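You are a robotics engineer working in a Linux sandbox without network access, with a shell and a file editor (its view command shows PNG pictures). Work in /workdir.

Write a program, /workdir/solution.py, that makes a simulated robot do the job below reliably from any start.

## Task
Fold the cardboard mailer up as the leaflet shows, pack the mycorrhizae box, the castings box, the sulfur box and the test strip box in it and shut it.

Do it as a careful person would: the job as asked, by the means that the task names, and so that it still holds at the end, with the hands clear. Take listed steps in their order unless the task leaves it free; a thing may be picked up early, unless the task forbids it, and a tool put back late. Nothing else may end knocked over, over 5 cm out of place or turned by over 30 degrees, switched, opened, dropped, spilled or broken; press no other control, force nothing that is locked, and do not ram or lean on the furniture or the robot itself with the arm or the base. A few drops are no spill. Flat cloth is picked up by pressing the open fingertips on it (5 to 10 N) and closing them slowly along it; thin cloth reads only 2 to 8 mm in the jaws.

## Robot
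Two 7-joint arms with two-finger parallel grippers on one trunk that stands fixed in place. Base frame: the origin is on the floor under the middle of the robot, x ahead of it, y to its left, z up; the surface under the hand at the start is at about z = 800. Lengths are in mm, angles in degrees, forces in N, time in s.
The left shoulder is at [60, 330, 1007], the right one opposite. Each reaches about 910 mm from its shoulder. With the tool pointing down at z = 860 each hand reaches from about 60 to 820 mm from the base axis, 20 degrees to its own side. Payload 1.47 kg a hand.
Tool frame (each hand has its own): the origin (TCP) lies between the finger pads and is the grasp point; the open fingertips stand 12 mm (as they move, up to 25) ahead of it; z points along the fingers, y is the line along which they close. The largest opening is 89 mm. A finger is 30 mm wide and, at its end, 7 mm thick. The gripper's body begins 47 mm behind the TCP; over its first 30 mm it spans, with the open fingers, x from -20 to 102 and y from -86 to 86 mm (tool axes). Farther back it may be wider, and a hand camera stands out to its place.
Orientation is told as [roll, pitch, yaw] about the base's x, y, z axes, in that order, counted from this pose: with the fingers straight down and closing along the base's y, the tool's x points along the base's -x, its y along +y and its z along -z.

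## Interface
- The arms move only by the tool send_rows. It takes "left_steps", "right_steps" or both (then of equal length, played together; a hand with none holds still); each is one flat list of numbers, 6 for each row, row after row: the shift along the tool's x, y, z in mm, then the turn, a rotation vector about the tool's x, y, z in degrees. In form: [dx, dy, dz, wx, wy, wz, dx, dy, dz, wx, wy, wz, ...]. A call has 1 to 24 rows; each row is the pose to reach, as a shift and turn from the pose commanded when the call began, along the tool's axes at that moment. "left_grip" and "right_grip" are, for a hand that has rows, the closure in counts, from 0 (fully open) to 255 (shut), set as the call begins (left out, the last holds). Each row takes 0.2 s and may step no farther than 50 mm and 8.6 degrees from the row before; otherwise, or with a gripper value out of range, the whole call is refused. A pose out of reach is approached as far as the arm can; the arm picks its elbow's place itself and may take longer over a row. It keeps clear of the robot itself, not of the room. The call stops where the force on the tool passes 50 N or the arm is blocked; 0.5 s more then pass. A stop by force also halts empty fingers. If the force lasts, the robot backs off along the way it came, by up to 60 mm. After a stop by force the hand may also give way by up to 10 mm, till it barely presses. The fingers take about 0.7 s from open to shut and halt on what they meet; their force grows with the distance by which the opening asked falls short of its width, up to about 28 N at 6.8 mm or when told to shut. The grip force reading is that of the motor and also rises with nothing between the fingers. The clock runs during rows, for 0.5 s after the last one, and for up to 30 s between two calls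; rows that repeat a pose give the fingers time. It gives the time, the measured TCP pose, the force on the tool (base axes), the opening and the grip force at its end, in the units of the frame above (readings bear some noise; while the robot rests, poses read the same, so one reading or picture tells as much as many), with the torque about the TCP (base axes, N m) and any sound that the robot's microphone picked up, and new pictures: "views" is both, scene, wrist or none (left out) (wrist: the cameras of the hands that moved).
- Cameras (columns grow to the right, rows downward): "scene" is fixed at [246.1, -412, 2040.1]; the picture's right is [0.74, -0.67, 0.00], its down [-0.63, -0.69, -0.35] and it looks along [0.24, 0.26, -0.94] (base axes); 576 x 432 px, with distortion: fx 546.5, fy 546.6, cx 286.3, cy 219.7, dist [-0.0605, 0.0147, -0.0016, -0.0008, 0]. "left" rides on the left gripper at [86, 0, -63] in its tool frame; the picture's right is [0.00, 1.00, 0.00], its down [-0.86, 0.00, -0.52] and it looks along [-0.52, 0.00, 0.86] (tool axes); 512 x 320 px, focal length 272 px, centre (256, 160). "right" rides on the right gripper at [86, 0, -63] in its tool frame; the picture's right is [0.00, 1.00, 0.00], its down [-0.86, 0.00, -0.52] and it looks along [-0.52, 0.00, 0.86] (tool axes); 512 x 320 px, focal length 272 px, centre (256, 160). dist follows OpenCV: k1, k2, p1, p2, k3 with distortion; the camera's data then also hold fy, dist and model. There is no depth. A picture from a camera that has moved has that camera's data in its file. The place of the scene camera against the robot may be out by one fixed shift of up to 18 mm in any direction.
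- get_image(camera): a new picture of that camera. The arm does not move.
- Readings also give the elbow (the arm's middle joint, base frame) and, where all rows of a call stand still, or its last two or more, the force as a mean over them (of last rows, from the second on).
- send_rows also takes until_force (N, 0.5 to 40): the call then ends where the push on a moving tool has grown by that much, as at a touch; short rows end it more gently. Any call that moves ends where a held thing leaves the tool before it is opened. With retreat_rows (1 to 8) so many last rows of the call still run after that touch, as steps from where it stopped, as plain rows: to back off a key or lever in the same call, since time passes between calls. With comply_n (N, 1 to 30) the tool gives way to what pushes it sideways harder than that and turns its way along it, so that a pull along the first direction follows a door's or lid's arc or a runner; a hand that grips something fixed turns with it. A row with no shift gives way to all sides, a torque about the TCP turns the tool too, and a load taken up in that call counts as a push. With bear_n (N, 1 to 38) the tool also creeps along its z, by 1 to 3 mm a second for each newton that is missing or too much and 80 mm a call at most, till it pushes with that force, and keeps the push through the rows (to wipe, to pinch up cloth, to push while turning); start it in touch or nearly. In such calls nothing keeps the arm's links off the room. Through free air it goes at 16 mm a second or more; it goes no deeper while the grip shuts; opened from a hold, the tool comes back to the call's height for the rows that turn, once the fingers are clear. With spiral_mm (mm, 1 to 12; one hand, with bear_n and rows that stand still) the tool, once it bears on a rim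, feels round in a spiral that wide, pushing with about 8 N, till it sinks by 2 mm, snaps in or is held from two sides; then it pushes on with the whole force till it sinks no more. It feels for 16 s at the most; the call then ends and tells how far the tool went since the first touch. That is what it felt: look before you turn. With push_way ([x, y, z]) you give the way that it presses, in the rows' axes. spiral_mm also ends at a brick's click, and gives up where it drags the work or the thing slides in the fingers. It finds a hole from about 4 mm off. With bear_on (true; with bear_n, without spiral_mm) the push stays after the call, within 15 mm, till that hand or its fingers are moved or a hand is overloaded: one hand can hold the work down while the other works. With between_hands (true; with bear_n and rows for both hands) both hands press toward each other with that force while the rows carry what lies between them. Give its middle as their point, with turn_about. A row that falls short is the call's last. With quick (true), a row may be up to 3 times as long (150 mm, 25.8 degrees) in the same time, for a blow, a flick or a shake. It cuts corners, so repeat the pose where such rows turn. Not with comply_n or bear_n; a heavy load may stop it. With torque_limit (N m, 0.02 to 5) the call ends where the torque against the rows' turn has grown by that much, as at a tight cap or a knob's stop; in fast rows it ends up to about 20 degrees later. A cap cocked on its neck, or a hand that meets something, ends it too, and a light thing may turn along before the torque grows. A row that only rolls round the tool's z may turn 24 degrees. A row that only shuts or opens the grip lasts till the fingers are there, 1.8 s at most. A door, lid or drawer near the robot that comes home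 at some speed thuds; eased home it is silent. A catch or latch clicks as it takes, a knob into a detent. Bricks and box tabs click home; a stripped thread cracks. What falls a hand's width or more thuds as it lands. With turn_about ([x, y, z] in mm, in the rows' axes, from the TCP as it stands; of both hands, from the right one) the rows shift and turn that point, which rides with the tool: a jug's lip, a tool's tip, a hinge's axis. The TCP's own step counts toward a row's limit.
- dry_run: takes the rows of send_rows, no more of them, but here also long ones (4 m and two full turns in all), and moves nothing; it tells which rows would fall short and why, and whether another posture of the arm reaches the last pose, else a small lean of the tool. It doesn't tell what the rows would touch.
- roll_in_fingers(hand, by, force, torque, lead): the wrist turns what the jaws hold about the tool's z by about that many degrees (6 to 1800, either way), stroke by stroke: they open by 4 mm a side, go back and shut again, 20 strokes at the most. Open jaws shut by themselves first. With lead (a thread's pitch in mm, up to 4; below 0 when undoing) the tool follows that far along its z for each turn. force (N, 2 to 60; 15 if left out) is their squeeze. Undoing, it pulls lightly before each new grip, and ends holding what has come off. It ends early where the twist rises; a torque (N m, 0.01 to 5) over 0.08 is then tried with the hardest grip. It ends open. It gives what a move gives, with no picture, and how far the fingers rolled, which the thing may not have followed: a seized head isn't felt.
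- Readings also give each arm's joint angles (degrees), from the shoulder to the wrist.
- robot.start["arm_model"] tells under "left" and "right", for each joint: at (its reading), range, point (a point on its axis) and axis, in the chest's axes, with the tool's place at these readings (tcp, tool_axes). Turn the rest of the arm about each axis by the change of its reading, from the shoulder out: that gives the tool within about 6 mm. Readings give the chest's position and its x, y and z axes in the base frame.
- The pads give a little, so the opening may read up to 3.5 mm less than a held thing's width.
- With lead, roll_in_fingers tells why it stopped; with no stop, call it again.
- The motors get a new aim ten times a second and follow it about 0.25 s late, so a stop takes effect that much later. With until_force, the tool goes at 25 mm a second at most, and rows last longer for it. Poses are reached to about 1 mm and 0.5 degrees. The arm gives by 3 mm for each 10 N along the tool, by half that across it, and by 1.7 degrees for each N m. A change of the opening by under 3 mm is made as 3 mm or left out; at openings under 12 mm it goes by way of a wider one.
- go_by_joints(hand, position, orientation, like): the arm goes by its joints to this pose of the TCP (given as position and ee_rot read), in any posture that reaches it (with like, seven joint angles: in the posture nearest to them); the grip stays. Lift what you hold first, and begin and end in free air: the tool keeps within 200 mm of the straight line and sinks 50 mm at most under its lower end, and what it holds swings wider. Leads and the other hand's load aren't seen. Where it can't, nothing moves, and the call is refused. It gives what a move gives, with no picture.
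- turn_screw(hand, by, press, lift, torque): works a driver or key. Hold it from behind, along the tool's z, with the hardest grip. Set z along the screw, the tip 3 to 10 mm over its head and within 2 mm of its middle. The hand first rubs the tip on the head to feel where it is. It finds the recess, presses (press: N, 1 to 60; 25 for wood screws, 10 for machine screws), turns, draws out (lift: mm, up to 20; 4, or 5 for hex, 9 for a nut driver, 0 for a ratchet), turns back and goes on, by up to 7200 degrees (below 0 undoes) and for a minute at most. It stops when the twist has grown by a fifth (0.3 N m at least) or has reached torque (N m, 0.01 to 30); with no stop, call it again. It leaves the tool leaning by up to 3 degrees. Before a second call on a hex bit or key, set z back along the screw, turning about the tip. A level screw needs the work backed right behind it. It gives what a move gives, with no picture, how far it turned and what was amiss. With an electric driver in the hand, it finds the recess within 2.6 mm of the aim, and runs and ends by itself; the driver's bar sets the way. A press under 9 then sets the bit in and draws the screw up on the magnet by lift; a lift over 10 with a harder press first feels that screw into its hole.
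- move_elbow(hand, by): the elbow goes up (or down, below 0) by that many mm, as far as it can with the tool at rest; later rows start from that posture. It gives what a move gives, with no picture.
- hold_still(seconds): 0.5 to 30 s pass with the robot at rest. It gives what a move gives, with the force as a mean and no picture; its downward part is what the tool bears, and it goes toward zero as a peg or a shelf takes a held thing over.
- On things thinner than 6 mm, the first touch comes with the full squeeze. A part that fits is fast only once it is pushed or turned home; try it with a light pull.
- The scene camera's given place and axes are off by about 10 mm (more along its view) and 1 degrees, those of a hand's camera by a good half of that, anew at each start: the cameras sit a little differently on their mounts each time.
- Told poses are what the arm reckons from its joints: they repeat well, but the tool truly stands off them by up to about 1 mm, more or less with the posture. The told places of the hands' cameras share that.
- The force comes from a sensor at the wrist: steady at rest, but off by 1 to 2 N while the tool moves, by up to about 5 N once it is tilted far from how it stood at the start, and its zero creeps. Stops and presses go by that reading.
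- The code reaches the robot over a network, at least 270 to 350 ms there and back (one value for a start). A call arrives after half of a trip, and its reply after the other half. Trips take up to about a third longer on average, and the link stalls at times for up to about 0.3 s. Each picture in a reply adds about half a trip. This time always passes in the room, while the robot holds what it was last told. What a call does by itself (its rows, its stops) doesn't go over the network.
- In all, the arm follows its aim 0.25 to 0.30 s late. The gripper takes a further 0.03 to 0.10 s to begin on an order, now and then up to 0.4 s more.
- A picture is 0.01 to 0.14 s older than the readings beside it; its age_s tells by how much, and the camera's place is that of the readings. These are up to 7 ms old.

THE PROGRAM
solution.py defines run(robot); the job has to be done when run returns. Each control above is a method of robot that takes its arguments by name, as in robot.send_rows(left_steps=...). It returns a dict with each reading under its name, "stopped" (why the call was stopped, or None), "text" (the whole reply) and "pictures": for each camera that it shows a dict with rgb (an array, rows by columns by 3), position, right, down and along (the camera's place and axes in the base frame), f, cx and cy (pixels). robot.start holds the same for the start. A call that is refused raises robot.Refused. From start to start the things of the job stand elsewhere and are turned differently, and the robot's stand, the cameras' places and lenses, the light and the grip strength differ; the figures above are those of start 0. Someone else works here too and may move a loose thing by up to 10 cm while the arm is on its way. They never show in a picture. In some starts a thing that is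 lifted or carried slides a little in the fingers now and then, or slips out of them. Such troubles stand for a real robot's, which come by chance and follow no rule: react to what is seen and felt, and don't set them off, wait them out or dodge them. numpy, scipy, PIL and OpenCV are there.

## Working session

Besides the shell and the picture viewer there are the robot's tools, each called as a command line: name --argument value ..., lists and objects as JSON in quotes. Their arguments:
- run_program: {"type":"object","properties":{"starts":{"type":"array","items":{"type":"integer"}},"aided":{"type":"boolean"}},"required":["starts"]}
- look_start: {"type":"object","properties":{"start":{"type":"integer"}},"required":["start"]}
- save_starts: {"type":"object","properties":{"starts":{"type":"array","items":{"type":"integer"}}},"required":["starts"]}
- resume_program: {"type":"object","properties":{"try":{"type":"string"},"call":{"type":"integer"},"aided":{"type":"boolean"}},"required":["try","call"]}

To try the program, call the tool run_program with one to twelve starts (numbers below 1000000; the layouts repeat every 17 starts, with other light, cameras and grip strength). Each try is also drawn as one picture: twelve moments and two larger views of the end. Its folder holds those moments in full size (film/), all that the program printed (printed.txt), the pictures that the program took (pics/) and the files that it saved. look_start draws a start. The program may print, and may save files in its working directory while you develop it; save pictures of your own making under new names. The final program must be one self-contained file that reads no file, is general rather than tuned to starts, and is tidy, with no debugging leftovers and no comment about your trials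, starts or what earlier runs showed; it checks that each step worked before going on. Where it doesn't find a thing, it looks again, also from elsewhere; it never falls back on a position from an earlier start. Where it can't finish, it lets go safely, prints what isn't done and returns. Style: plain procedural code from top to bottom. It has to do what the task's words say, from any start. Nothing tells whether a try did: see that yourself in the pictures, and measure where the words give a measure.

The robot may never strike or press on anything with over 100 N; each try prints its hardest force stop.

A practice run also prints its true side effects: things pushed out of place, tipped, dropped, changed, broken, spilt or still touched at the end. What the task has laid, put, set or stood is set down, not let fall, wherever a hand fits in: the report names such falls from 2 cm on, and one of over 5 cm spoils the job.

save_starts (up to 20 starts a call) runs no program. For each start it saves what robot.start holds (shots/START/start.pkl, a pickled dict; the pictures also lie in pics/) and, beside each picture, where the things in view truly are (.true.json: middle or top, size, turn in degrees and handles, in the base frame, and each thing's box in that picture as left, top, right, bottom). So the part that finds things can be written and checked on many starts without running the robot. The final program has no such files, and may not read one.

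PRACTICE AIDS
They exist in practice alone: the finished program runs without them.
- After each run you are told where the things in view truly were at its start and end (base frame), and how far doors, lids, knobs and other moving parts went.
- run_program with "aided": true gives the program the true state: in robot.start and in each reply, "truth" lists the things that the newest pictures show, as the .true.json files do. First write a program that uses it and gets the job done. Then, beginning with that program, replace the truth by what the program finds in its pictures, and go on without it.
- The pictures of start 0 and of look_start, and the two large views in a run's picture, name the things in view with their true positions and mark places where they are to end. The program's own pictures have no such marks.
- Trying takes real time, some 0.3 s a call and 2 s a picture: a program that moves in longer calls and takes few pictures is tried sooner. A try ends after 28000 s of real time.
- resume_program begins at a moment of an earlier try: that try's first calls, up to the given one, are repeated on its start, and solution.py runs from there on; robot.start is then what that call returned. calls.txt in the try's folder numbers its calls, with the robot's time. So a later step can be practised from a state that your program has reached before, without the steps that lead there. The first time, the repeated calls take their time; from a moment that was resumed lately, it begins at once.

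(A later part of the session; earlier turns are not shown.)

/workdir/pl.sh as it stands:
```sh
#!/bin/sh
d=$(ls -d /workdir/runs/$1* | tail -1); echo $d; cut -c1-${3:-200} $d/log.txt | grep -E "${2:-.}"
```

```bash
cd /workdir && cat src/d_steps.py; cat dev/dbg.py
```

```text
# ---------------------------------------------------------------- the flat blank

def require(condition, otherwise):
    if not condition:
        raise RuntimeError(otherwise)


def survey(robot):
    """Finds the blank and the boxes, and from views round the blank how each hand camera sits on its mount."""
    for attempt in range(3):
        KNOWN.update(x=550, y=0, yaw=0)
        if attempt:
            for s in HAND:
                swing(robot, s, tip(-250 + 70 * attempt, s * 180, 280))
        if any(search(take_view(robot, s), mailer_solids, card_tint, '', TABLE, 250, range(-48, 49, 4)) > 0.5 for s in HAND):
            break
    else:
        raise RuntimeError('the mailer is not to be seen')
    views = []
    for u, z, yaw, lean_u, lean_v in ((-90, 210, 0, 0, 5), (0, 170, 270, -10, 8), (30, 150, 90, -10, 20)):
        for s in HAND:
            swing(robot, s, turned(tip(u, s * 180, z, s * yaw, lean_u, s * lean_v), np.zeros(3), 0, 0, -KNOWN['yaw']))
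        views += [take_view(robot, s) for s in HAND]
    loose = {(word, k): spread for word in HAND.values() for k, spread in enumerate([5, 5, 5, 0.6, 0.6, 0.6, 0.7, 0.7])}
    loose.update(x=20, y=20, yaw=5)
    if fit(views, mailer_solids, card_tint, loose, (24, 16, 8, 4, 3, 3)) < 0.7:
        raise RuntimeError('the views of the flat mailer do not agree')
    for name in BOXES:
        any(find_box(view, name, (KNOWN['x'] - 20, KNOWN['y'] + s * 250), 190) for s, view in zip(HAND, views))


def square_up(robot):
    """Draws the blank nearer, square to the robot and midway between the boxes, with a finger behind each side flap."""
    sides = [[place[1] for place in PLACES.values() if s * (place[1] - KNOWN['y']) > 0] for s in HAND]
    y = (min(sides[0]) + max(sides[1])) / 2 if all(sides) else KNOWN['y']
    x = min(KNOWN['x'] - 15, max(515, KNOWN['x'] - 82))
    for s in HAND:
        swing(robot, s, tip(70, s * 175, 170, s * 90))
    move(robot, {s: [tip(68, s * 160, 10, s * 90)] for s in HAND}, 0)
    move(robot, {s: [tip(68, s * 160, -0.8, s * 90), tip(59.5, s * 154.5, -0.8, s * 90)] for s in HAND}, step=3)
    ways = {s: [] for s in HAND}
    for part in np.linspace(0, 1, 16)[1:]:
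        middle = to_mailer([KNOWN['x'] + (x - KNOWN['x']) * part, KNOWN['y'] + (y - KNOWN['y']) * min(1, 2 * part), TABLE])
        for s in HAND:
            pose = turned(tip(59.5, s * 154.5, -0.8, s * 90), np.zeros(3), 0, 0, -KNOWN['yaw'] * min(1, 1.3 * part))
            ways[s].append(shifted(pose, *middle))
    move(robot, ways, step=8)
    KNOWN.update(x=x - 3, y=y, yaw=0)
    move(robot, {s: [tip(69, s * 158, 2, s * 90), tip(69, s * 175, 120, s * 90), standby(s, s * 90)] for s in HAND})
    look(robot, 1, {})


# ---------------------------------------------------------------- front and back walls

def raise_front_edge(robot, s):
    """Drags the front edge up with the side of a fingertip, till its crease gives enough to get a finger under it."""
    def at(u, z, lean=6):
        return tip(u, s * 30, z, s * 90, -lean, 0, (0, s * 22.5, reach(45)))

    def arc(angle):
        sine, cosine = sincos(angle)
        return at(51.2 - 149 * cosine, 149 * sine - 1, np.interp(angle, [20, 62], [6, 32]))

    go(robot, s, [at(-110, 60), at(-110, 20)], 45)
    catch_edge(robot, s, at(-110, 0), arc(0))
    go(robot, s, [arc(angle) for angle in range(2, 63, 2)])
    go(robot, s, [arc(angle) for angle in range(62, 37, -2)] + [at(-117, 65, 32)], step=8)


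def fold_front(robot):
    s = -1 if KNOWN['y'] > 0 else 1

    def behind(angle):
        sine, cosine = sincos(angle)
        return tip(-52 - 40 * cosine - 8.5 * sine, s * 30, 1.5 + 40 * sine - 8.5 * cosine, s * 90,
                   -np.interp(angle, [90, 140], [40, 30]))

    swing(robot, s, tip(-125, s * 220, 170, s * 90))
    swing(robot, -s, tip(78, -s * 10, 130, -s * 180, 12))
    hold(robot, -s, 78, -s * 10, -s * 180, 12, 0, 72)
    raise_front_edge(robot, s)
    go(robot, s, [tip(-115, s * 30, 16, s * 90, -35), behind(30)], 0, step=8)
    lift(robot, -s, 80)
    go(robot, -s, [tip(10, 0, 70, -s * 180, 18)])
    hold(robot, -s, 10, 0, -s * 180, 18, 0, 72, 45)
    go(robot, s, [behind(angle) for angle in range(30, 151, 10)])
    wait(robot, 10)
    go(robot, s, [behind(angle) for angle in range(140, 69, -10)] + [tip(-110, s * 30, 55, s * 90, -40), tip(-100, s * 200, 150, s * 90)])
    lift(robot, -s, 150)
    go(robot, -s, [standby(-s, -s * 180)])
    look(robot, s, {'front': 82, 'back': 24}, True)
    require(KNOWN['front'] > 70, 'the front wall does not stand')


def under_lid(angle):
    """The left hand's shut fingers under the lid, which stands at this angle in line with the back wall."""
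    sine, cosine = sincos(angle)
    radius, lean = np.interp(angle, [20, 60], [120, 110]), np.interp(angle, [12, 35], [50, 65])
    v = np.interp(angle, [12, 20, 40, 60, 90, 115], [108, 104, 88, 88, 68, 55])
    gap = 1.5 + 9 * sine + (118 - v) / np.tan(np.radians(lean)) * cosine * np.interp(angle, [60, 90], [1, 0])
    place = np.array([51.5 + radius * cosine + gap * sine, v, max(1.5 + radius * sine - gap * cosine, 26)])
    return turned(tip(*place, 90, 0, lean, (15, 0, 25)), place, 0, 0, -np.interp(angle, [55, 90, 135], [0, 38, 32]))


def fold_back(robot):
    swing(robot, 1, standby(1, 90))
    swing(robot, -1, tip(-15, 0, 150, 0, -15))
    hold(robot, -1, -15, 0, 0, -15, 0, 72, 20)
    first = under_lid(10)
    go(robot, 1, [tip(60, 200, 130, 90, 0, 50), shifted(first, 0, 40, 50), shifted(first, 0, 25, 0), first], 0, step=20)
    go(robot, 1, [under_lid(angle) for angle in range(15, 106, 5)])
    go(robot, 1, [under_lid(angle) for angle in range(100, 39, -5)])
    lift(robot, -1)
    go(robot, -1, [standby(-1)])
    swing(robot, -1, standby(-1, -270))
    go(robot, -1, [tip(0, -160, 130, -270, 0, -20)])
    hold(robot, -1, 0, -160, -270, 0, -20, 72)
    go(robot, 1, [under_lid(angle) for angle in [*range(45, 136, 5), 139]])
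    wait(robot, 10)
    go(robot, 1, [under_lid(angle) for angle in range(135, 54, -5)] + [shifted(under_lid(55), 0, 70, 30), standby(1, 90)])
    lift(robot, -1, 150)
    go(robot, -1, [standby(-1, -270)])
    look(robot, -1, {'back': 85, 'lid': 2, 'front': KNOWN['front']}, True)
    require(KNOWN['back'] > 70, 'the back wall does not stand')


# ---------------------------------------------------------------- ears and side walls

def hold_floor(robot, s):
    swing(robot, s, standby(s))
    go(robot, s, [tip(-12, s * 110, 170, 0, -5, s * 20)])
    hold(robot, s, -12, s * 45, 0, 0, s * 20, 0, 20)


def fold_ears(robot, s):
    """Sweeps both ears of one side in, past their resting angle."""
    # Each pose: inward from the wall, outward from the ear's crease, lean away from the ear, lean outward.
    sweeps = {1: [(-30, 35, 20, 45), (0, 35, 15, 45), (18, 28, 0, 45), (30, 15, -12, 35), (30, -20, -18, 22)],
              -1: [(-30, 35, 20, 20), (0, 35, 18, 20), (18, 28, 8, 20), (30, 15, 0, 20), (30, -20, 0, 20)]}
    swing(robot, s, standby(s))
    hold_floor(robot, -s)
    for end, sweep in sweeps.items():
        way = [tip(end * (53.5 - inward), s * (85 + outward), 15, 0, end * away, s * lean) for inward, outward, away, lean in sweep]
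        go(robot, s, [shifted(way[0], 0, s * 80, 120), shifted(way[0], 0, s * 40, 90), shifted(way[0], end * 10, s * 10, 15), way[0]][end < 0:], 0, step=25)
        go(robot, s, way[1:], step=5, twist=5)
        wait(robot, 5)
        go(robot, s, [way[3], way[2], shifted(way[2], 0, s * 40, 90)], step=15)
    go(robot, s, [standby(s)])
    look(robot, s, {HAND[s] + ' front ear': 84, HAND[s] + ' back ear': 84})
    require(min(KNOWN[HAND[s] + ' front ear'], KNOWN[HAND[s] + ' back ear']) > 65, 'an ear does not stay in')


def flap_point(wall, lining, along, rim=8):
    """(inward, up) from the side wall's crease of a point along the lining; the angles count from the table."""
    return sum(length * np.array([-sincos(angle)[1], sincos(angle)[0]])
               for length, angle in ((53, wall), (6.7, wall + rim), (along, lining))) + [0, 1.5]


def at_side(s, inward, z, lean, width=0, finger=0, u=-10):
    """The outer (1) or inner (-1) fingertip, or the middle between them, at a place counted from the side wall's crease."""
    return tip(u, s * (88.3 - inward), z, 0, 0, s * lean, (0, s * finger * width / 2, reach(width)))


def behind_lining(s, wall, bend, along, lean, u=-10):
    """The outer fingertip against the back of the lining, which is bent by so much against the wall."""
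    sine, cosine = sincos(wall + bend)
    inward, z = flap_point(wall, wall + bend, along, 11)
    return at_side(s, inward - 1.5 * sine, z - 1.5 * cosine, lean, 28, 1, u)


def raise_side(robot, s):
    """Drags the side flap's edge up, takes the lining in the jaws and stands the wall up with it."""
    def edge(v, z, lean=6):
        return at_side(s, 88.3 - v, z, lean, 45, 1, -26)

    def arc(angle):
        sine, cosine = sincos(angle)
        return edge(144.5 + 46 * cosine, 46 * sine - 1, np.interp(angle, [20, 70], [6, 30]))

    def holding(wall, lining, width=0, finger=0):
        return at_side(s, *flap_point(wall, lining, 26), 90 - lining, width, finger, np.interp(wall, [0, 30], [-26, -20]))

    go(robot, s, [edge(203.5, 110), edge(203.5, 20)], 45)
    catch_edge(robot, s, edge(203.5, 0), arc(0))
    go(robot, s, [arc(angle) for angle in range(5, 61, 5)])
    go(robot, s, [arc(50), edge(186, 38, 28), edge(204, 26, 30), edge(204, 10, 30), edge(180, 12, 30), holding(0, 60, 45, 1)], step=8)
    go(robot, s, [holding(0, 60, 20, 1)] + [holding(0, 60)] * 4, 0)
    go(robot, s, [holding(wall, 60 + 0.9 * wall) for wall in range(5, 36, 5)])
    go(robot, s, [behind_lining(s, wall, 62 if wall > 35 else 56, 28, np.interp(wall, [35, 75], [0, 35]), np.interp(wall, [35, 60], [-20, -10]))
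                  for wall in (35, 40, 50, 60, 70, 80, 90, 95)], 28)
    wait(robot, 5)
    go(robot, s, [behind_lining(s, wall, 55, 32, 35) for wall in (80, 65)]
       + [at_side(s, -50, 110, 35, 28, 1), at_side(s, -105, 115, 38, 40, -1), standby(s)])
    look(robot, s, {HAND[s] + ' wall': 55, HAND[s] + ' lining': 29, HAND[s] + ' rim': 1})
    require(KNOWN[HAND[s] + ' wall'] > 40, 'a side wall does not rise')


def pinch_ears(robot, s):
    """Pinches both ears of one side and presses them down, which draws the front and back walls upright and holds the mailer."""
    def at(v, z, width=0):
        return tip(1.5, s * v, z, 0, -10, 0, (0, 0, reach(width)))

    go(robot, s, [at(88, 140, 45), at(88, 80, 45)], 45)
    go(robot, s, [at(88, 10, 45)], step=15)
    for stroke in (8.5, 7.2):
        go(robot, s, [at(85, 10)] * 3, 14)
        go(robot, s, [at(85, 21)] * 2)
        go(robot, s, [at(85, 21)] * 3, 0)
        goal, depth = present(s)[0][2] - stroke, 8
        for _ in range(6):
            missing = present(s)[0][2] - goal
            if missing < 0.5 or force_on(s)[2] > 28:
                break
            depth += min(1.1 * missing, 6)
            go(robot, s, [sunk(s, at(85, 21), depth)], step=3)
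        if stroke > 8:
            ease_off(robot, s, 14)


def ease_off(robot, s, width):
    """Takes the push off what the jaws hold, then opens them."""
    pose = present(s)
    go(robot, s, [pose] * 2)
    go(robot, s, [pose] * 3, width)


def clamp_wall(robot, s, u=-5, lean=8, z=25):
    """Takes a finished side wall in the jaws and presses it onto the table."""
    pose = tip(u, s * 85, z, 0, -lean)
    go(robot, s, [shifted(pose, -40, s * 80, 110), shifted(pose, -20, 0, 65), shifted(pose, -6, 0, 38)], 28)
    go(robot, s, [pose], step=15)
    go(robot, s, [pose] * 4, 0)
    bear_down(robot, s, pose)


def let_go(robot, s):
    ease_off(robot, s, 24)
    pose = present(s)
    go(robot, s, [shifted(pose, -6, 0, 40), shifted(pose, -30, 0, 70), standby(s)], step=25)


def roll_lining(robot, s):
    """Pushes the side wall upright and rolls its lining over the ears into the mailer."""
    sweep = [at_side(s, -58 * cosine - 6 * sine, 1.5 + 58 * sine - cosine, 40) for sine, cosine in map(sincos, range(40, 95, 5))]
    go(robot, s, [at_side(s, -100, 110, 40)] + sweep, 0, step=15)
    go(robot, s, [at_side(s, *place) for place in ((8, 55, 40), (13, 51, 40), (9, 48, 20), (4, 45, 0))], step=3, twist=5)
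    wait(robot, 4)
    go(robot, s, [at_side(s, 2, 58, 0), at_side(s, -20, 75, 10), at_side(s, -40, 110, 20)], step=10)
    go(robot, s, [standby(s)])


def slanted_at(s, inward, z, lean, width=30, u=16):
    """The outer pad's lowest corner at a place counted from the side wall's crease; the wrist leans toward the robot."""
    axes = turn(-s * lean, 0, 0) @ turn(0, -45, 0) @ turn(0, 0, 180) @ DOWN
    return np.array([u, s * (88.3 - inward), z]) - axes @ [-15, -s * width / 2, reach(width)], axes


def lock_side(robot, s):
    """Squeezes wall and lining together and presses the rim down till the tab clicks into the floor."""
    clear, deep = slanted_at(s, -70, 150, 10, u=-10), slanted_at(s, -1.5, -1, 0, 10)
    swing(robot, s, clear, True)
    go(robot, s, [slanted_at(s, -85, 90, 30), slanted_at(s, -52, 34, 30)], 30, step=15)
    go(robot, s, [slanted_at(s, -47 * cosine - 1.5 * sine, 1.5 + 47 * sine - 1.5 * cosine, 30)
                  for sine, cosine in map(sincos, range(40, 91, 10))], step=5)
    go(robot, s, [slanted_at(s, -1.5, 45, 0), slanted_at(s, -1.5, 18, 0)], step=3, twist=5)
    heard = go(robot, s, [slanted_at(s, -1.5, z, 0, width) for z, width in ((17, 22), (16, 14), (16, 12))], 12)
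    for _ in range(3):
        heard += go(robot, s, [deep], step=4)
        heard += go(robot, s, [deep] * 3, 0)
        heard += go(robot, s, [deep] * 3, 15)
        if 'click' in heard:
            break
    go(robot, s, [slanted_at(s, -1.5, 12, 0, 10)] * 3, 24)
    go(robot, s, [slanted_at(s, -1.5, 70, 0, 10), clear])
    swing(robot, s, standby(s))
    KNOWN.update({HAND[s] + ' front ear': 89.4, HAND[s] + ' back ear': 89.4, HAND[s] + ' rim': 85, HAND[s] + ' lining': 94})
    return 'click' in heard


def fold_up(robot):
    survey(robot)
    square_up(robot)
    fold_front(robot)
    fold_back(robot)
    fold_ears(robot, 1)
    lift(robot, -1, 150)
    go(robot, -1, [standby(-1)])
    fold_ears(robot, -1)
    raise_side(robot, -1)
    lift(robot, 1, 120)
    pinch_ears(robot, 1)
    roll_lining(robot, -1)
    lock_side(robot, -1)
    let_go(robot, 1)
    look(robot, -1, {'right wall': 89.5, 'front': 89.4, 'back': 89.4})
    require(KNOWN['right wall'] > 80, 'the right wall is not locked')
    clamp_wall(robot, -1)
    raise_side(robot, 1)
    roll_lining(robot, 1)
    lock_side(robot, 1)
    let_go(robot, -1)
    look(robot, 1, {'left wall': 89.5})
    require(KNOWN['left wall'] > 80, 'the left wall is not locked')


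# ---------------------------------------------------------------- packing

def over_box(name, s, z, lean):
    """The fingertips round a box's ends, their lowest corner z above the table, the wrist leaning toward the camera."""
    x, y, yaw = PLACES[name]
    axes = turn(0, 0, (yaw + 90) % 180 - 90 + s * 90 - KNOWN['yaw']) @ turn(0, -lean, 0) @ DOWN
    return to_mailer([x, y, TABLE + z + 15 * sincos(lean)[0]]) - axes[:, 2] * reach(62), axes


def pack_box(robot, name, s, u, lean):
    def at(u, v, z):
        return tip(u, s * v, z + 15 * sincos(lean)[0], 0, -lean, 0, (0, 0, reach(62)))

    go(robot, s, [over_box(name, s, 150, lean)], 89)
    find_box(take_view(robot, s), name, PLACES[name], 130)
    go(robot, s, [over_box(name, s, 70, lean)])
    find_box(take_view(robot, s), name, PLACES[name], 30)
    go(robot, s, [over_box(name, s, 35, lean)], 75)
    go(robot, s, [over_box(name, s, 8, lean)], step=10)
    go(robot, s, [over_box(name, s, 8, lean)] * 4, 57)
    go(robot, s, [over_box(name, s, 110, lean)], step=25)
    go(robot, s, [at(-40, 190, 110), at(-20, 25, 100), at(u, 25, 75)], step=25)
    take_view(robot, s)
    go(robot, s, [at(u, 27, 40), at(u, 33, 34), at(u, 33, 24)], step=6)
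    go(robot, s, [at(u, 33, 24)] * 3, 67)
    go(robot, s, [at(u, 31, 32), at(u, 25, 45), at(u - 15, 25, 110)], step=15)
    go(robot, s, [tip(-10, s * 20, 150)], 89)
    view = take_view(robot, s)
    locate(view, {})
    find_box(view, name, (KNOWN['x'], KNOWN['y']), 60)
    go(robot, s, [standby(s)])


def pack(robot):
    names = sorted(PLACES, key=lambda name: PLACES[name][0])
    for u, lean in ((28, 20), (-17, 6)):
        for s in HAND:
            name = next(name for name in names if s * to_mailer([*PLACES[name][:2], 0])[1] > 100)
            pack_box(robot, name, s, u, lean)


# ---------------------------------------------------------------- the lid

def at_tuck(s, bend=0, lid=0, back=0):
    """The jaws round the upright tuck flap from its side, turned with it, and drawn back along the fingers."""
    pose = tip(51.5, s * (32 + 0.79 * back), 176 + 0.62 * back, s * 90, 0, s * 52)
    return turned(turned(pose, np.array([51.5, 0, 153.7]), 0, -bend, 0), np.array([51.5, 0, 54.5]), 0, -lid, 0)


def take_tuck(robot, s):
    swing(robot, s, standby(s, s * 90))
    go(robot, s, [at_tuck(s, back=130), at_tuck(s, back=60)], 36)
    go(robot, s, [at_tuck(s)], step=15)
    go(robot, s, [at_tuck(s)] * 4, 0)


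def release_tuck(robot, s, bend=0):
    go(robot, s, [at_tuck(s, bend)] * 3, 36)
    go(robot, s, [at_tuck(s, bend, back=60), at_tuck(s, bend, back=130)], step=20)
    go(robot, s, [standby(s, s * 90)])


def crease_wing(robot, s):
    """Sweeps a wing in past its resting angle while the other hand holds the lid by its tuck flap."""
    def behind(angle, gap=1.5):
        sine, cosine = sincos(angle)
        normal = np.array([cosine, s * sine, 0])
        place = np.array([51.5 - 30 * sine, s * (77 + 30 * cosine), 122]) + gap * normal
        pose = turned(tip(*place, s * 90, 0, s * 55, (15, 0, 25)), place, 0, 0, s * np.interp(angle, [0, 60, 150], [-18, 5, 18]))
        return onto(pose, place, normal)

    swing(robot, s, standby(s, s * 90))
    first = behind(0, 14)
    go(robot, s, [shifted(first, 0, s * 80, 50), shifted(first, 0, s * 30, 15)], 0)
    go(robot, s, [first] + [behind(angle) for angle in range(0, 151, 10)], step=10)
    wait(robot, 8)
    go(robot, s, [behind(angle) for angle in range(140, 59, -20)] + [shifted(behind(60), 0, s * 70, 40)], step=15)
    go(robot, s, [standby(s, s * 90)])


def crease_lid(robot):
    s = -1 if KNOWN['y'] > 0 else 1
    take_tuck(robot, -s)
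    crease_wing(robot, s)
    release_tuck(robot, -s)
    look(robot, s, {HAND[s] + ' wing': 84, 'lid': KNOWN['lid']})
    take_tuck(robot, s)
    crease_wing(robot, -s)
    look(robot, -s, {HAND[-s] + ' wing': 84})
    clamp_wall(robot, -s, -22, 12, 30)
    go(robot, s, [at_tuck(s, bend, -bend / 9) for bend in range(8, 97, 8)])
    wait(robot, 8)
    go(robot, s, [at_tuck(s, bend) for bend in (90, 80, 70, 60)])
    release_tuck(robot, s, 60)
    let_go(robot, -s)
    look(robot, s, {'tuck': 55, 'lid': 1}, True)


def astride_lid(s, lid, tuck):
    """The nearer fingertip on the tuck flap and the farther one on or over the lid, at these angles of theirs."""
    (sine, cosine), (tuck_sine, tuck_cosine) = sincos(lid), sincos(lid + tuck)
    crease, normal = np.array([51.5 - 99.2 * sine, 0, 54.5 + 99.2 * cosine]), np.array([tuck_cosine, 0, tuck_sine])
    place = crease + 30 * np.array([-tuck_sine, 0, tuck_cosine]) + 1.5 * normal
    lean = np.degrees(np.arcsin((1.5 + (crease - place) @ [cosine, 0, sine]) / 46)) + lid - 90
    position, axes = tip(*place, s * 90, -max(lean, -10), 0, (0, s * 23, reach(46)))
    return position + normal * max(0, -7 * s * axes[:, 1] @ normal), axes


def on_lid(s, lid, along, width):
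    """The farther fingertip on the lid, this far from its hinge."""
    sine, cosine = sincos(lid)
    return tip(51.5 - along * sine + 1.5 * cosine, 0, 54.5 + along * cosine + 1.5 * sine, s * 90, 0, 0, (0, -s * width / 2, reach(width)))


def shut_lid(robot):
    """Lowers the lid, steers the tuck flap in behind the front wall and presses the lid home; the other hand backs the mailer."""
    s = -1 if KNOWN['y'] > 0 else 1

    def backing(u, v, z):
        return tip(u, -s * v, z, -s * 180, 20, -s * 20, (-15, 0, reach(72)))

    swing(robot, -s, backing(-20, 220, 160))
    go(robot, -s, [backing(90, 190, 120)], 72)
    swing(robot, s, standby(s, s * 90))
    lid, tuck = KNOWN['lid'], KNOWN['tuck']
    first = astride_lid(s, lid, tuck)
    go(robot, s, [shifted(first, -30, s * 140, 45), shifted(first, 0, 0, 25)], 46)
    go(robot, s, [first], step=8)
    go(robot, s, [astride_lid(s, *pair) for pair in np.linspace((lid, tuck), (45, 62), 10)[1:]])
    go(robot, -s, [backing(85, 60, 50), backing(70, 0, 32), backing(60, 0, 32)], step=20)
    go(robot, -s, [backing(53.5, 0, 32)], step=3)
    go(robot, s, [astride_lid(s, *pair) for pair in ((48, 72), (51, 83), (54, 95), (57, 108))], step=3, twist=3)
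    go(robot, s, [astride_lid(s, *pair) for pair in ((61, 110), (65, 108), (70, 103), (72, 102))], step=3, twist=3)
    go(robot, s, [on_lid(s, 72, 54, 70)], 70, step=4)
    go(robot, s, [on_lid(s, angle, 54, 70) for angle in (78, 84, 90, 93)], step=3)
    go(robot, s, [on_lid(s, 80, 54, 70), on_lid(s, 82, 82, 70)], step=6)
    go(robot, s, [on_lid(s, 90, 82, 70), sunk(s, on_lid(s, 90, 82, 70), 5)], step=3)
    go(robot, s, [on_lid(s, 75, 82, 70), shifted(on_lid(s, 75, 82, 70), 0, s * 40, 50), standby(s, s * 90)], step=20)
    go(robot, -s, [backing(65, 0, 36), backing(85, 80, 70), backing(40, 210, 150), standby(-s, -s * 180)], step=20)
    look(robot, s, {'lid': 89, 'tuck': 91, 'left wing': 88.7, 'right wing': 88.7}, True)


def run(robot):
    LAST.update(robot.start)
    AIM.update({s: measured(s) for s in HAND})
    fold_up(robot)
    pack(robot)
    crease_lid(robot)
    shut_lid(robot)


# ======== practice layer
import sys, pickle, traceback, os
_LOG = open('log.txt', 'w')
def _log(*a):
    _LOG.write(' '.join(str(x) for x in a) + '\n'); _LOG.flush()
_TN = {'front wall': 'front', 'back wall': 'back', 'lid': 'lid', 'tuck flap': 'tuck'}
for _w in ('left', 'right'):
    _TN.update({_w + ' ' + a: _w + ' ' + b for a, b in (('front ear', 'front ear'), ('back ear', 'back ear'), ('lid wing', 'wing'), ('outer wall', 'wall'), ('wall top', 'rim'), ('inner wall', 'lining'))})
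def _short(n): return {'front': 'F', 'back': 'B', 'lid': 'LID', 'tuck': 'TUCK'}.get(n) or n[0] + {'front ear': 'fe', 'back ear': 'be', 'wing': 'wg', 'wall': 'w', 'rim': 'rim', 'lining': 'lin'}[n.split(' ', 1)[1]]
_TRUE = {}; _SHOWN = {}; _VIEWS = []; _N = [0]; _BOX = {}
def _f(a): return '(' + ','.join('%.0f' % x if abs(x) > 9.5 else '%.1f' % x for x in a).replace('-0.0', '0').replace('0.0,', '0,') + ')'
def _truth(r):
    for t in r.get('truth', []):
        n = t['name'].replace('cardboard mailer ', '')
        if 'now' in t and n in _TN: _TRUE[_TN[n]] = t['now']
        if t['name'] == 'cardboard mailer' and 'centre' in t: _TRUE.update(x=t['centre'][0], y=t['centre'][1], yaw=(t['yaw'] + 270) % 360 - 180, tilt=t['tilt'])
        if n in BOXES and 'centre' in t: _BOX[n] = (*t['centre'], t['yaw'], t['tilt'])
def _caller():
    f = sys._getframe(2); names = []
    while f:
        if f.f_code.co_name not in ('move', 'go', 'call', '<genexpr>', '<listcomp>', 'take_view', 'wait') and not f.f_code.co_name.startswith('_'): names.append('%s:%d' % (f.f_code.co_name, f.f_lineno))
        f = f.f_back
    return names[0]
class _Proxy:
    def __init__(self, robot):
        self.robot = robot; self.Refused = robot.Refused; self.start = dict(robot.start); self.start.setdefault('arm_model', _MODEL)
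    def __getattr__(self, name):
        def call(**kw):
            who = _caller()
            try: r = getattr(self.robot, name)(**kw)
            except self.Refused as e:
                _log('REFUSED', who, name, str(e)[:300]); raise
            _N[0] += 1; _truth(r); LAST.update(r); o = '%d %s' % (_N[0], who)
            for s, h in HAND.items():
                if h + '_steps' in kw or kw.get('hand') == h:
                    p, R = present(s); o += ' %s%s' % (h[0].upper(), _f(p + R[:, 2] * reach(opening(s))))
                    if np.linalg.norm(r[h + '_force']) > 1: o += ' F' + _f(r[h + '_force'])
                    o += ' w%.0f' % opening(s)
                    if name == 'go_by_joints': o += ' J%s' % np.round(r[h + '_joint angles']).astype(int).tolist() + (' WANTED %s' % np.round(kw['like']).astype(int).tolist() if np.abs(np.array(kw['like']) - r[h + '_joint angles']).max() > 15 else '')
            for n in PANELS:
                if n in _TRUE and abs(_TRUE[n] - _SHOWN.get(n, 0)) > 1.2: _SHOWN[n] = _TRUE[n]; o += ' %s=%.0f' % (_short(n), _TRUE[n])
            if 'x' in _TRUE:
                now = np.array([_TRUE[k] for k in ('x', 'y', 'yaw', 'tilt')])
                if np.abs(now - _SHOWN.get('at', 0)).max() > 1.5: _SHOWN['at'] = now; o += ' @%s' % now.astype(int).tolist()
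            note = [l for l in r['text'].split('\n') if l and not l.startswith(('t:', 'left_', 'right_', 'chest', 'left joints', 'right joints', 'stops so far'))]
            if note and name != 'get_image': o += ' NOTE ' + ' '.join(note)[:260]
            _log(o)
            with open('state.pkl', 'ab') as f: pickle.dump((_N[0], dict(KNOWN), dict(PLACES)), f)
            return r
        return call
_take_view, _locate, _find_box, _look, _survey = take_view, locate, find_box, look, survey
def take_view(robot, s):
    v = _take_view(robot, s); v['n'] = _N[0]
    pic = {k: x for k, x in LAST['pictures'][HAND[s]].items()}; pic['rgb'] = cv2.imencode('.png', pic['rgb'])[1]
    with open('views.pkl', 'ab') as f:
        pickle.dump(dict(n=_N[0], who=[x.name for x in traceback.extract_stack()[-5:-1]], s=s, pic=pic, known=dict(KNOWN), places=dict(PLACES), true=dict(_TRUE), box=dict(_BOX), last={k: x for k, x in LAST.items() if k.startswith(('left_', 'right_'))}), f)
    return v
def _err():
    return _f([KNOWN[k] - _TRUE[k] for k in ('x', 'y', 'yaw')]) if 'x' in _TRUE else _f([KNOWN[k] for k in ('x', 'y', 'yaw')])
_fit = fit; _Q = [0]
def fit(*a):
    _Q[0] = _fit(*a); return _Q[0]
def locate(view, creases):
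    ok = _locate(view, creases)
    _log('   SEEN', ok, '%.2f' % _Q[0], 'err', _err(), ' '.join('%s=%.0f/%.0f' % (_short(n), KNOWN[n], _TRUE.get(n, -99)) for n in PANELS if n in creases or abs(KNOWN[n] - _TRUE.get(n, KNOWN[n])) > 5))
    if _HELP and 'x' in _TRUE:
        if not ok or max(abs(KNOWN[k] - _TRUE[k]) for k in ('x', 'y', 'yaw')) > 2.5: KNOWN.update({k: _TRUE[k] for k in ('x', 'y', 'yaw')}); _log('   HELPED')
        KNOWN.update({n: _TRUE[n] for n in PANELS if n in _TRUE and abs(KNOWN[n] - _TRUE[n]) > 5})
        return True
    return ok
def look(robot, s, expected, from_side=False):
    if _BOTH: _look(robot, s, expected, not from_side); expected = {n: KNOWN[n] for n in expected}
    _look(robot, s, expected, from_side)
    if _BOTH and from_side is None: pass
def find_box(view, name, *a):
    q = _find_box(view, name, *a); t = _BOX.get(name)
    if q: _log('   BOX', name[:4], '%.2f' % q, 'at', _f(to_mailer([*PLACES[name][:2], 800])[:2]), *(('err', _f([*(PLACES[name][:2] - t[:2]), (PLACES[name][2] - t[3] + 90) % 180 - 90]), 'z', t[2], 'tilt', t[4]) if t else ()))
    else: _log('   BOX', name[:4], 'not found')
    return q
def survey(robot):
    _survey(robot); _log('   SURVEY err', _err(), np.round([[KNOWN[w, k] for k in range(8)] for w in HAND.values()], 1).tolist())
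_run = run
def run(robot):
    _truth(robot.start); robot = _Proxy(robot)
    try: _main(robot)
    except Exception: _log(traceback.format_exc())
    _log('END', ' '.join('%s=%.0f' % (_short(n), _TRUE[n]) for n in PANELS if n in _TRUE), {n[:4]: _f([*to_mailer(b[:3]), b[4]]) for n, b in _BOX.items()})
_main = _run; _HELP = False; _BOTH = False
```

```bash
cd /workdir && ./pl.sh 064_start16 . 230 | tail -45; ./pl.sh 064_start1/ . 200 2>/dev/null | tail -1; ls runs | tail
```

```text
   SEEN True 0.82 err (-0.1,-0.5,0.2) 
23 look:477 L(-50,209,184) w89
24 swing:223 L(-50,210,183) w89 J[70, -25, -58, 124, -22, 71, -158]
25 look:475 L(-50,165,182) w89
26 look:476
   SEEN True 0.94 err (-0.5,0.4,0.2) 
27 look:477 L(-49,210,183) w89
28 swing:223 R(-125,-220,169) w0 J[87, -26, -47, 129, -20, 70, -40]
29 swing:223 L(81,10,143) w89 J[-17, 58, 77, 66, -47, 100, 46]
30 hold:265 L(78,10,15) w71
31 bear_down:240 L(78,11,4.4) F(5.0,0.5,18) w74
32 raise_front_edge:556 R(-86,-30,23) w44
33 catch_edge:249 R(-88,-30,11) w45
34 catch_edge:252 R(-88,-29,2.3) w45
35 catch_edge:252 R(-88,-29,2.2) F(-1.4,-0.2,3.4) w45
36 catch_edge:255 R(-81,-29,2.1) F(-11,-2.0,8.7) w47
37 raise_front_edge:558 R(-33,-29,121) F(-13,-4.1,10) w47 F=12 B=42 lw=2 rw=2 @[532, 94, -1, 42]
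38 raise_front_edge:558 R(0.5,-31,140) F(-1.4,-1.0,-0.6) w45 F=5 B=60 @[545, 94, -1, 60]
39 raise_front_edge:559 R(-97,-30,77) w45 F=1 B=25 @[524, 94, -1, 25]
40 fold_front:574 R(-92,-30,14) w0
41 lift:234 L(84,11,41) w71 NOTE stopped in row 4 (left hand): the held thing left the tool; the commanded pose is now the measured one
42 lift:234 L(93,11,83) w71
43 fold_front:576 L(11,0.5,76) w71
44 hold:265 L(10,-0.5,45) w71
45 bear_down:240 L(10,-1.0,9.2) F(-0.6,1.6,27) w76 F=23 @[519, 94, -1, 7]
46 fold_front:578 R(-59,-30,41) F(-1.5,0.5,-0.1) w0 F=76 B=23 lw=0 rw=1 @[527, 94, 0, 1] NOTE stopped in row 9 (left hand): the force on the tool passed its limit at 50 N (the readings are from after the stop); the commanded pose 
Traceback (most recent call last):
  File "solution.py", line 1033, in run
    try: _main(robot)
         ~~~~~^^^^^^^
  File "solution.py", line 943, in run
    fold_up(robot)
    ~~~~~~~^^^^^^^
  File "solution.py", line 775, in fold_up
    fold_front(robot)
    ~~~~~~~~~~^^^^^^^
  File "solution.py", line 578, in fold_front
    go(robot, s, [behind(angle) for angle in range(30, 151, 10)])
    ~~^^^^^^^^^^^^^^^^^^^^^^^^^^^^^^^^^^^^^^^^^^^^^^^^^^^^^^^^^^^
  File "solution.py", line 178, in go
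    return move(robot, {s: way}, width, **pace)
  File "solution.py", line 168, in move
    raise RuntimeError('a move was stopped: ' + stopped)
RuntimeError: a move was stopped: stopped in row 9 (left hand): the force on the tool passed its limit at 50 N (the readings are from after the stop); the commanded pose is now the measured one
END F=76 B=23 LID=0 TUCK=-0 lfe=-0 rfe=0 lbe=0 rbe=0 lwg=0 rwg=0 lw=0 rw=1 lrim=0 rrim=0 llin=0 rlin=0 {'myco': '(-24,280,10,0.0)', 'cast': '(80,277,10,0.0)', 'sulf': '(-13,-270,10,0.0)', 'test': '(97,-302,10,0.0)'}
/workdir/runs/064_start1/views.pkl
057_start9
058_start9
059_start9
060_start9
061_start9
062_start9
063_start1
064_start1
064_start16
064_start7
```

```bash
cd /workdir && cut -c1-220 runs/064_start1/log.txt | tail -62 | grep -v '^  File\|^    '; echo; cut -c1-220 runs/064_start7/log.txt | tail -40 | grep -v '^  File\|^    '
```

```text
146 raise_side:683
147 raise_side:684 R(-50,-210,168) w28 rfe=89
148 swing:223 R(-50,-209,169) w28 J[64, -26, -43, 130, -18, 70, 119]
149 look:475 R(-0.1,-178,198) F(0.8,0.7,0.3) w88
150 look:476
   SEEN True 0.87 err (0.6,-2.5,0.2) rbe=83/101 rw=57/93 rrim=-3/13 rlin=25/52
151 look:477 R(-50,-211,183) w88
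152 swing:223 R(-50,-209,183) w88 J[68, -27, -47, 130, -20, 71, -152]
153 look:475 R(-50,-164,183) w88 rlin=27
154 look:476
   SEEN True 0.85 err (-1.0,1.0,0.6) rw=49/93 rrim=18/13 rlin=15/27
155 look:477 R(-50,-211,182) w88
156 lift:234 L(-5.7,89,114) F(-0.9,0.3,-0.4) w0
157 pinch_ears:695 L(2.3,88,81) w45
158 pinch_ears:696 L(1.0,88,9.1) w45
159 pinch_ears:698 L(1.4,85,10) w14 lfe=82
160 pinch_ears:699 L(1.9,85,20) F(-0.8,0.1,-0.6) w14 F=79 @[469, -21, 4, 0]
161 pinch_ears:700 L(1.1,85,21) w3 lfe=89 lbe=89 @[467, -21, 3, 0]
162 pinch_ears:707 L(0.9,85,16) F(0.7,-0.4,14) w3 F=84 B=78
163 pinch_ears:707 L(0.5,86,11) F(3.6,-2.6,12) w3 F=90 B=85
164 ease_off:715 L(0,86,11) F(-1.5,0.2,-0.4) w3 @[467, -19, 3, 1]
165 ease_off:716 L(0.9,85,11) F(-0.6,0.2,-0.9) w14 F=80 B=83 lfe=85 lbe=84
166 pinch_ears:698 L(2.2,85,9.1) w14
167 pinch_ears:699 L(1.3,85,21) F(-0.7,0.1,-0.8) w14 B=80
168 pinch_ears:700 L(2.3,85,21) F(-1.4,-0.3,1.4) w3 lfe=89 lbe=89 @[468, -21, 4, 0]
169 pinch_ears:707 L(1.9,85,15) F(3.3,-1.0,15) w3 F=86 B=86
170 pinch_ears:707 L(1.6,85,15) F(3.5,-1.3,14) w3
171 roll_lining:737 R(-10,-95,60) w0 rbe=89 rw=86 rrim=1
172 roll_lining:738 R(-8.0,-81,55) F(-3.4,-3.9,22) w0 rfe=91 rw=90 rrim=91 @[467, -17, 4, 0]
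173 roll_lining:739 rrim=93
174 roll_lining:740 R(-10,-128,110) w0 F=91 rrim=53
175 roll_lining:741 R(-50,-211,170) w0 B=92
176 swing:223 R(0.3,-144,164) w0 J[60, -36, -41, 155, -82, 24, 86]
177 lock_side:754 R(27,-133,51) F(0.4,-0.6,2.3) w30 rfe=89 rw=50 rrim=66
178 lock_side:755 R(27,-83,65) F(-1.1,-2.2,0.3) w31 rwg=-3 rw=81 rrim=57 rlin=33
179 lock_side:757 R(27,-73,29) F(0.4,2.4,2.5) w30 rwg=-1 rw=88 rrim=76 rlin=78
180 lock_side:758 R(26,-79,27) F(0.1,8.4,2.7) w15 lw=2 rw=89 rrim=74 rlin=98
181 lock_side:760 R(27,-78,19) F(-3.5,5.5,22) w16
182 lock_side:761 R(27,-81,19) F(-4.1,2.3,26) w10 lw=1 rrim=71 rlin=109
183 lock_side:762 R(26,-81,19) F(0.1,1.2,1.0) w16 rrim=73 rlin=106
184 lock_side:760 R(26,-79,15) F(-6.2,4.9,38) w16 rrim=95 rlin=84 NOTE heard: click
185 lock_side:761 R(26,-80,15) F(-0.2,1.8,1.4) w10 rlin=86 NOTE stopped in row 1 (right hand): the force on the tool passed its limit at 50 N (the readings are from after the stop); the commanded pose is now the measured
Traceback (most recent call last):
RuntimeError: a move was stopped: stopped in row 1 (right hand): the force on the tool passed its limit at 50 N (the readings are from after the stop); the commanded pose is now the measured one

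END F=91 B=92 LID=1 TUCK=0 lfe=90 rfe=90 lbe=90 rbe=90 lwg=1 rwg=-1 lw=1 rw=90 lrim=0 rrim=95 llin=0 rlin=86 {'myco': '(-60,260,10,0.0)', 'cast': '(55,291,10,0.0)', 'sulf': '(-62,-270,10,0.0)', 'test': '(56,-277,10,0.0)'

168 pinch_ears:700 L(1.4,84,21) F(-1.5,-0.9,2.7) w3 lbe=90
169 pinch_ears:707 L(1.2,86,15) F(3.1,-2.5,13) w3 F=89 B=88
170 roll_lining:737 R(-11,-95,59) F(-1.0,-0.7,0.5) w0 rbe=89 rw=87 rrim=1
171 roll_lining:738 R(-7.7,-81,55) F(-1.6,-1.7,18) w0 lfe=91 rfe=92 lbe=91 rbe=92 rw=90 rrim=84 @[513, -58, 5, 0]
172 roll_lining:739 rfe=91 rbe=90 rrim=89
173 roll_lining:740 R(-10,-128,110) w0 F=92 rrim=50
174 roll_lining:741 R(-50,-211,170) w0 B=92
175 swing:223 R(0.2,-146,163) w0 J[62, -31, -54, 150, -82, 16, 77]
176 lock_side:754 R(27,-133,52) F(0.3,-0.9,2.4) w30 rfe=88 rbe=88 rw=50 rrim=64
177 lock_side:755 R(26,-82,65) F(0.4,-2.7,0.6) w30 rbe=89 rwg=-3 rw=82 rrim=57 rlin=30
178 lock_side:757 R(26,-73,29) F(-1.0,1.9,2.4) w30 rwg=-1 rw=88 rrim=73 rlin=81
179 lock_side:758 R(25,-80,26) F(-1.8,7.0,1.9) w15 lw=2 rw=89 rlin=98 @[511, -60, 5, 0]
180 lock_side:760 R(26,-80,21) F(-0.2,0.9,0.6) w15 lbe=90 NOTE stopped in row 3 (right hand): the held thing left the tool; the commanded pose is now the measured one
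181 lock_side:760 R(27,-80,19) F(-5.3,3.0,20) w15 rlin=100
182 lock_side:761 R(26,-80,19) F(-6.0,1.3,23) w13 rfe=90 rrim=71 rlin=105
183 lock_side:762 R(28,-81,20) F(1.0,1.7,2.6) w16
184 lock_side:760 R(26,-80,17) F(-4.8,3.5,40) w16 rrim=72
185 lock_side:761 R(26,-80,16) F(-5.0,4.3,42) w13
186 lock_side:762 R(26,-82,17) F(-0.4,0.5,2.1) w16 rrim=69 rlin=107
187 lock_side:760 R(28,-81,19) F(0.1,0.1,5.1) w16 rrim=71 rlin=105 NOTE stopped in row 3 (right hand): the force on the tool passed its limit at 60 N (the readings are from after the stop); the commanded pose is now the 
Traceback (most recent call last):
RuntimeError: a move was stopped: stopped in row 3 (right hand): the force on the tool passed its limit at 60 N (the readings are from after the stop); the commanded pose is now the measured one

END F=92 B=92 LID=1 TUCK=0 lfe=90 rfe=90 lbe=90 rbe=90 lwg=1 rwg=-1 lw=1 rw=90 lrim=0 rrim=71 llin=-0 rlin=105 {'myco': '(-50,257,10,0.0)', 'cast': '(106,277,10,0.0)', 'sulf': '(-90,-251,10,0.0)', 'test': '(50,-294,10,0.
```

```bash
cd /workdir && for r in 064_start1 064_start7; do cut -c1-200 runs/$r/log.txt | sed -n '34,85p' | grep -v "swing:\|look:"; echo; done
```

```text
   SEEN True 0.96 err (-0.4,1.3,0) 
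30 hold:265 R(78,-10,14) w71
31 bear_down:240 R(78,-10,5.1) F(2.8,0.3,20) w73
32 raise_front_edge:556 L(-89,29,21) w44
33 catch_edge:249 L(-87,30,11) w44
34 catch_edge:252 L(-88,30,1.8) F(-0.2,0.8,0.8) w44
35 catch_edge:252 L(-88,29,2.1) F(-1.2,-1.0,3.2) w45
36 catch_edge:255 L(-80,30,1.7) F(-10,1.0,8.6) w46
37 raise_front_edge:558 L(-33,30,121) F(-11,3.5,8.0) w46 F=10 B=42 lw=2 rw=2 @[484, -20, 1, 42]
38 raise_front_edge:558 L(-1.1,30,142) F(-3.4,1.4,3.5) w45 F=8 B=61 @[498, -20, 1, 62]
39 raise_front_edge:559 L(-98,31,75) w44 F=1 B=26 @[476, -21, 1, 26]
40 fold_front:574 L(-91,30,14) w0
41 lift:234 R(84,-10,36) w70 NOTE stopped in row 3 (right hand): the held thing left the tool; the commanded pose is now the measured one
42 lift:234 R(92,-10,83) w70
43 fold_front:576 R(13,-0.4,76) w70
44 hold:265 R(8.8,0.9,45) w70
45 bear_down:240 R(9.4,-0.2,6.2) F(-1.6,-1.6,25) w73 F=39 @[470, -21, 1, 0]
46 fold_front:578 L(-22,29,31) F(-4.7,0.6,1.6) w0 F=135 B=24 lw=0 rw=0
47 fold_front:579
48 fold_front:580 L(-99,200,150) w0 F=80
49 lift:234 R(24,0,53) w71 NOTE stopped in row 4 (right hand): the held thing left the tool; the commanded pose is now the measured one
50 lift:234 R(53,-1.1,149) w71
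51 fold_front:582 R(-49,-209,177) w71
   SEEN True 0.89 err (-1.5,1.9,-0.3) F=80/80 B=24/24
   SEEN True 0.86 err (-0.6,1.4,-0.1) F=80/80 B=25/24
62 hold:265 R(-15,0.3,20) w71
63 bear_down:240 R(-14,-0.6,5.8) F(3.6,-2.1,26) w74
64 fold_back:602 L(171,119,14) w0
65 fold_back:603 L(36,65,97) F(1.0,-1.4,0.1) w0 B=100 LID=6 lwg=2
66 fold_back:604 L(152,94,48) F(-1.3,0.2,0.1) w0 B=45 LID=1
67 lift:234 R(-26,0,49) w71 NOTE stopped in row 4 (right hand): the held thing left the tool; the commanded pose is now the measured one
68 lift:234 R(-49,-2.4,130) w71
69 fold_back:606 R(-50,-209,177) w71
71 fold_back:608 R(0.3,-162,137) w71
72 hold:265 R(0,-160,15) w71
73 bear_down:240 R(-0.8,-159,6.7) F(-4.3,2.9,36) w74
74 fold_back:610 L(-21,61,68) F(3.1,-1.6,2.8) w0 lbe=-3 rbe=-4

   SEEN True 0.96 err (-0.2,-0.4,-0.1) 
30 hold:265 R(77,-10,15) w71
31 bear_down:240 R(78,-10,4.7) F(2.4,-0.3,18) w75
32 raise_front_edge:556 L(-87,30,22) w44
33 catch_edge:249 L(-88,30,10) w44
34 catch_edge:252 L(-88,30,2.5) F(-0.1,0,1.0) w44
35 catch_edge:252 L(-88,30,2.5) F(-0.4,0.7,3.7) w44
36 catch_edge:255 L(-80,29,2.1) F(-10,3.0,11) w47
37 raise_front_edge:558 L(-34,29,120) F(-13,4.4,11) w47 F=12 B=41 lw=2 rw=2 @[530, -61, 1, 42]
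38 raise_front_edge:558 L(-1.2,29,142) F(-2.6,-0.2,3.3) w46 F=7 B=63 @[545, -61, 1, 63]
39 raise_front_edge:559 L(-97,30,74) w44 F=1 B=26 @[523, -61, 1, 27]
40 fold_front:574 L(-91,30,14) F(0.2,-0.9,0.8) w0
41 lift:234 R(86,-11,40) w70 NOTE stopped in row 4 (right hand): the held thing left the tool; the commanded pose is now the measured one
42 lift:234 R(92,-12,82) w70
43 fold_front:576 R(12,0,76) w70
44 hold:265 R(10,0.2,44) w70
45 bear_down:240 R(8.9,0.2,10) F(-0.7,-0.6,26) w77 F=20 @[517, -61, 1, 8]
46 fold_front:578 L(-23,29,32) F(-5.1,0.1,2.7) w0 F=136 lfe=-2 rfe=-2 lw=0 rw=0 @[517, -61, 1, 0]
47 fold_front:579
48 fold_front:580 L(-101,200,149) w0 F=81
49 lift:234 R(19,-0.3,42) w70 NOTE stopped in row 4 (right hand): the held thing left the tool; the commanded pose is now the measured one
50 lift:234 R(51,-1.7,148) w70
51 fold_front:582 R(-51,-211,176) w70
   SEEN True 0.90 err (-0.7,-0.3,0.0) F=80/81 B=26/26
   SEEN True 0.87 err (-0.8,-0.5,0.0) F=81/81 B=26/26
62 hold:265 R(-15,0.6,19) w70
63 bear_down:240 R(-14,-0.9,6.3) F(2.9,-1.4,23) w76
64 fold_back:602 L(172,118,14) w0
65 fold_back:603 L(37,65,97) F(2.6,0.8,-1.5) w0 B=100 LID=6 lwg=1
66 fold_back:604 L(151,95,47) w0 B=46 LID=1
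67 lift:234 R(-27,-2.2,55) w70 NOTE stopped in row 4 (right hand): the held thing left the tool; the commanded pose is now the measured one
68 lift:234 R(-49,-1.5,130) w70
69 fold_back:606 R(-50,-210,176) w70
71 fold_back:608 R(-1.0,-162,136) w70
72 hold:265 R(1.6,-160,14) w70
73 bear_down:240 R(-1.2,-160,7.2) F(-1.4,2.5,27) w77
74 fold_back:610 L(-21,61,68) F(4.7,-0.5,1.9) w0 lbe=-4 rbe=-4
```

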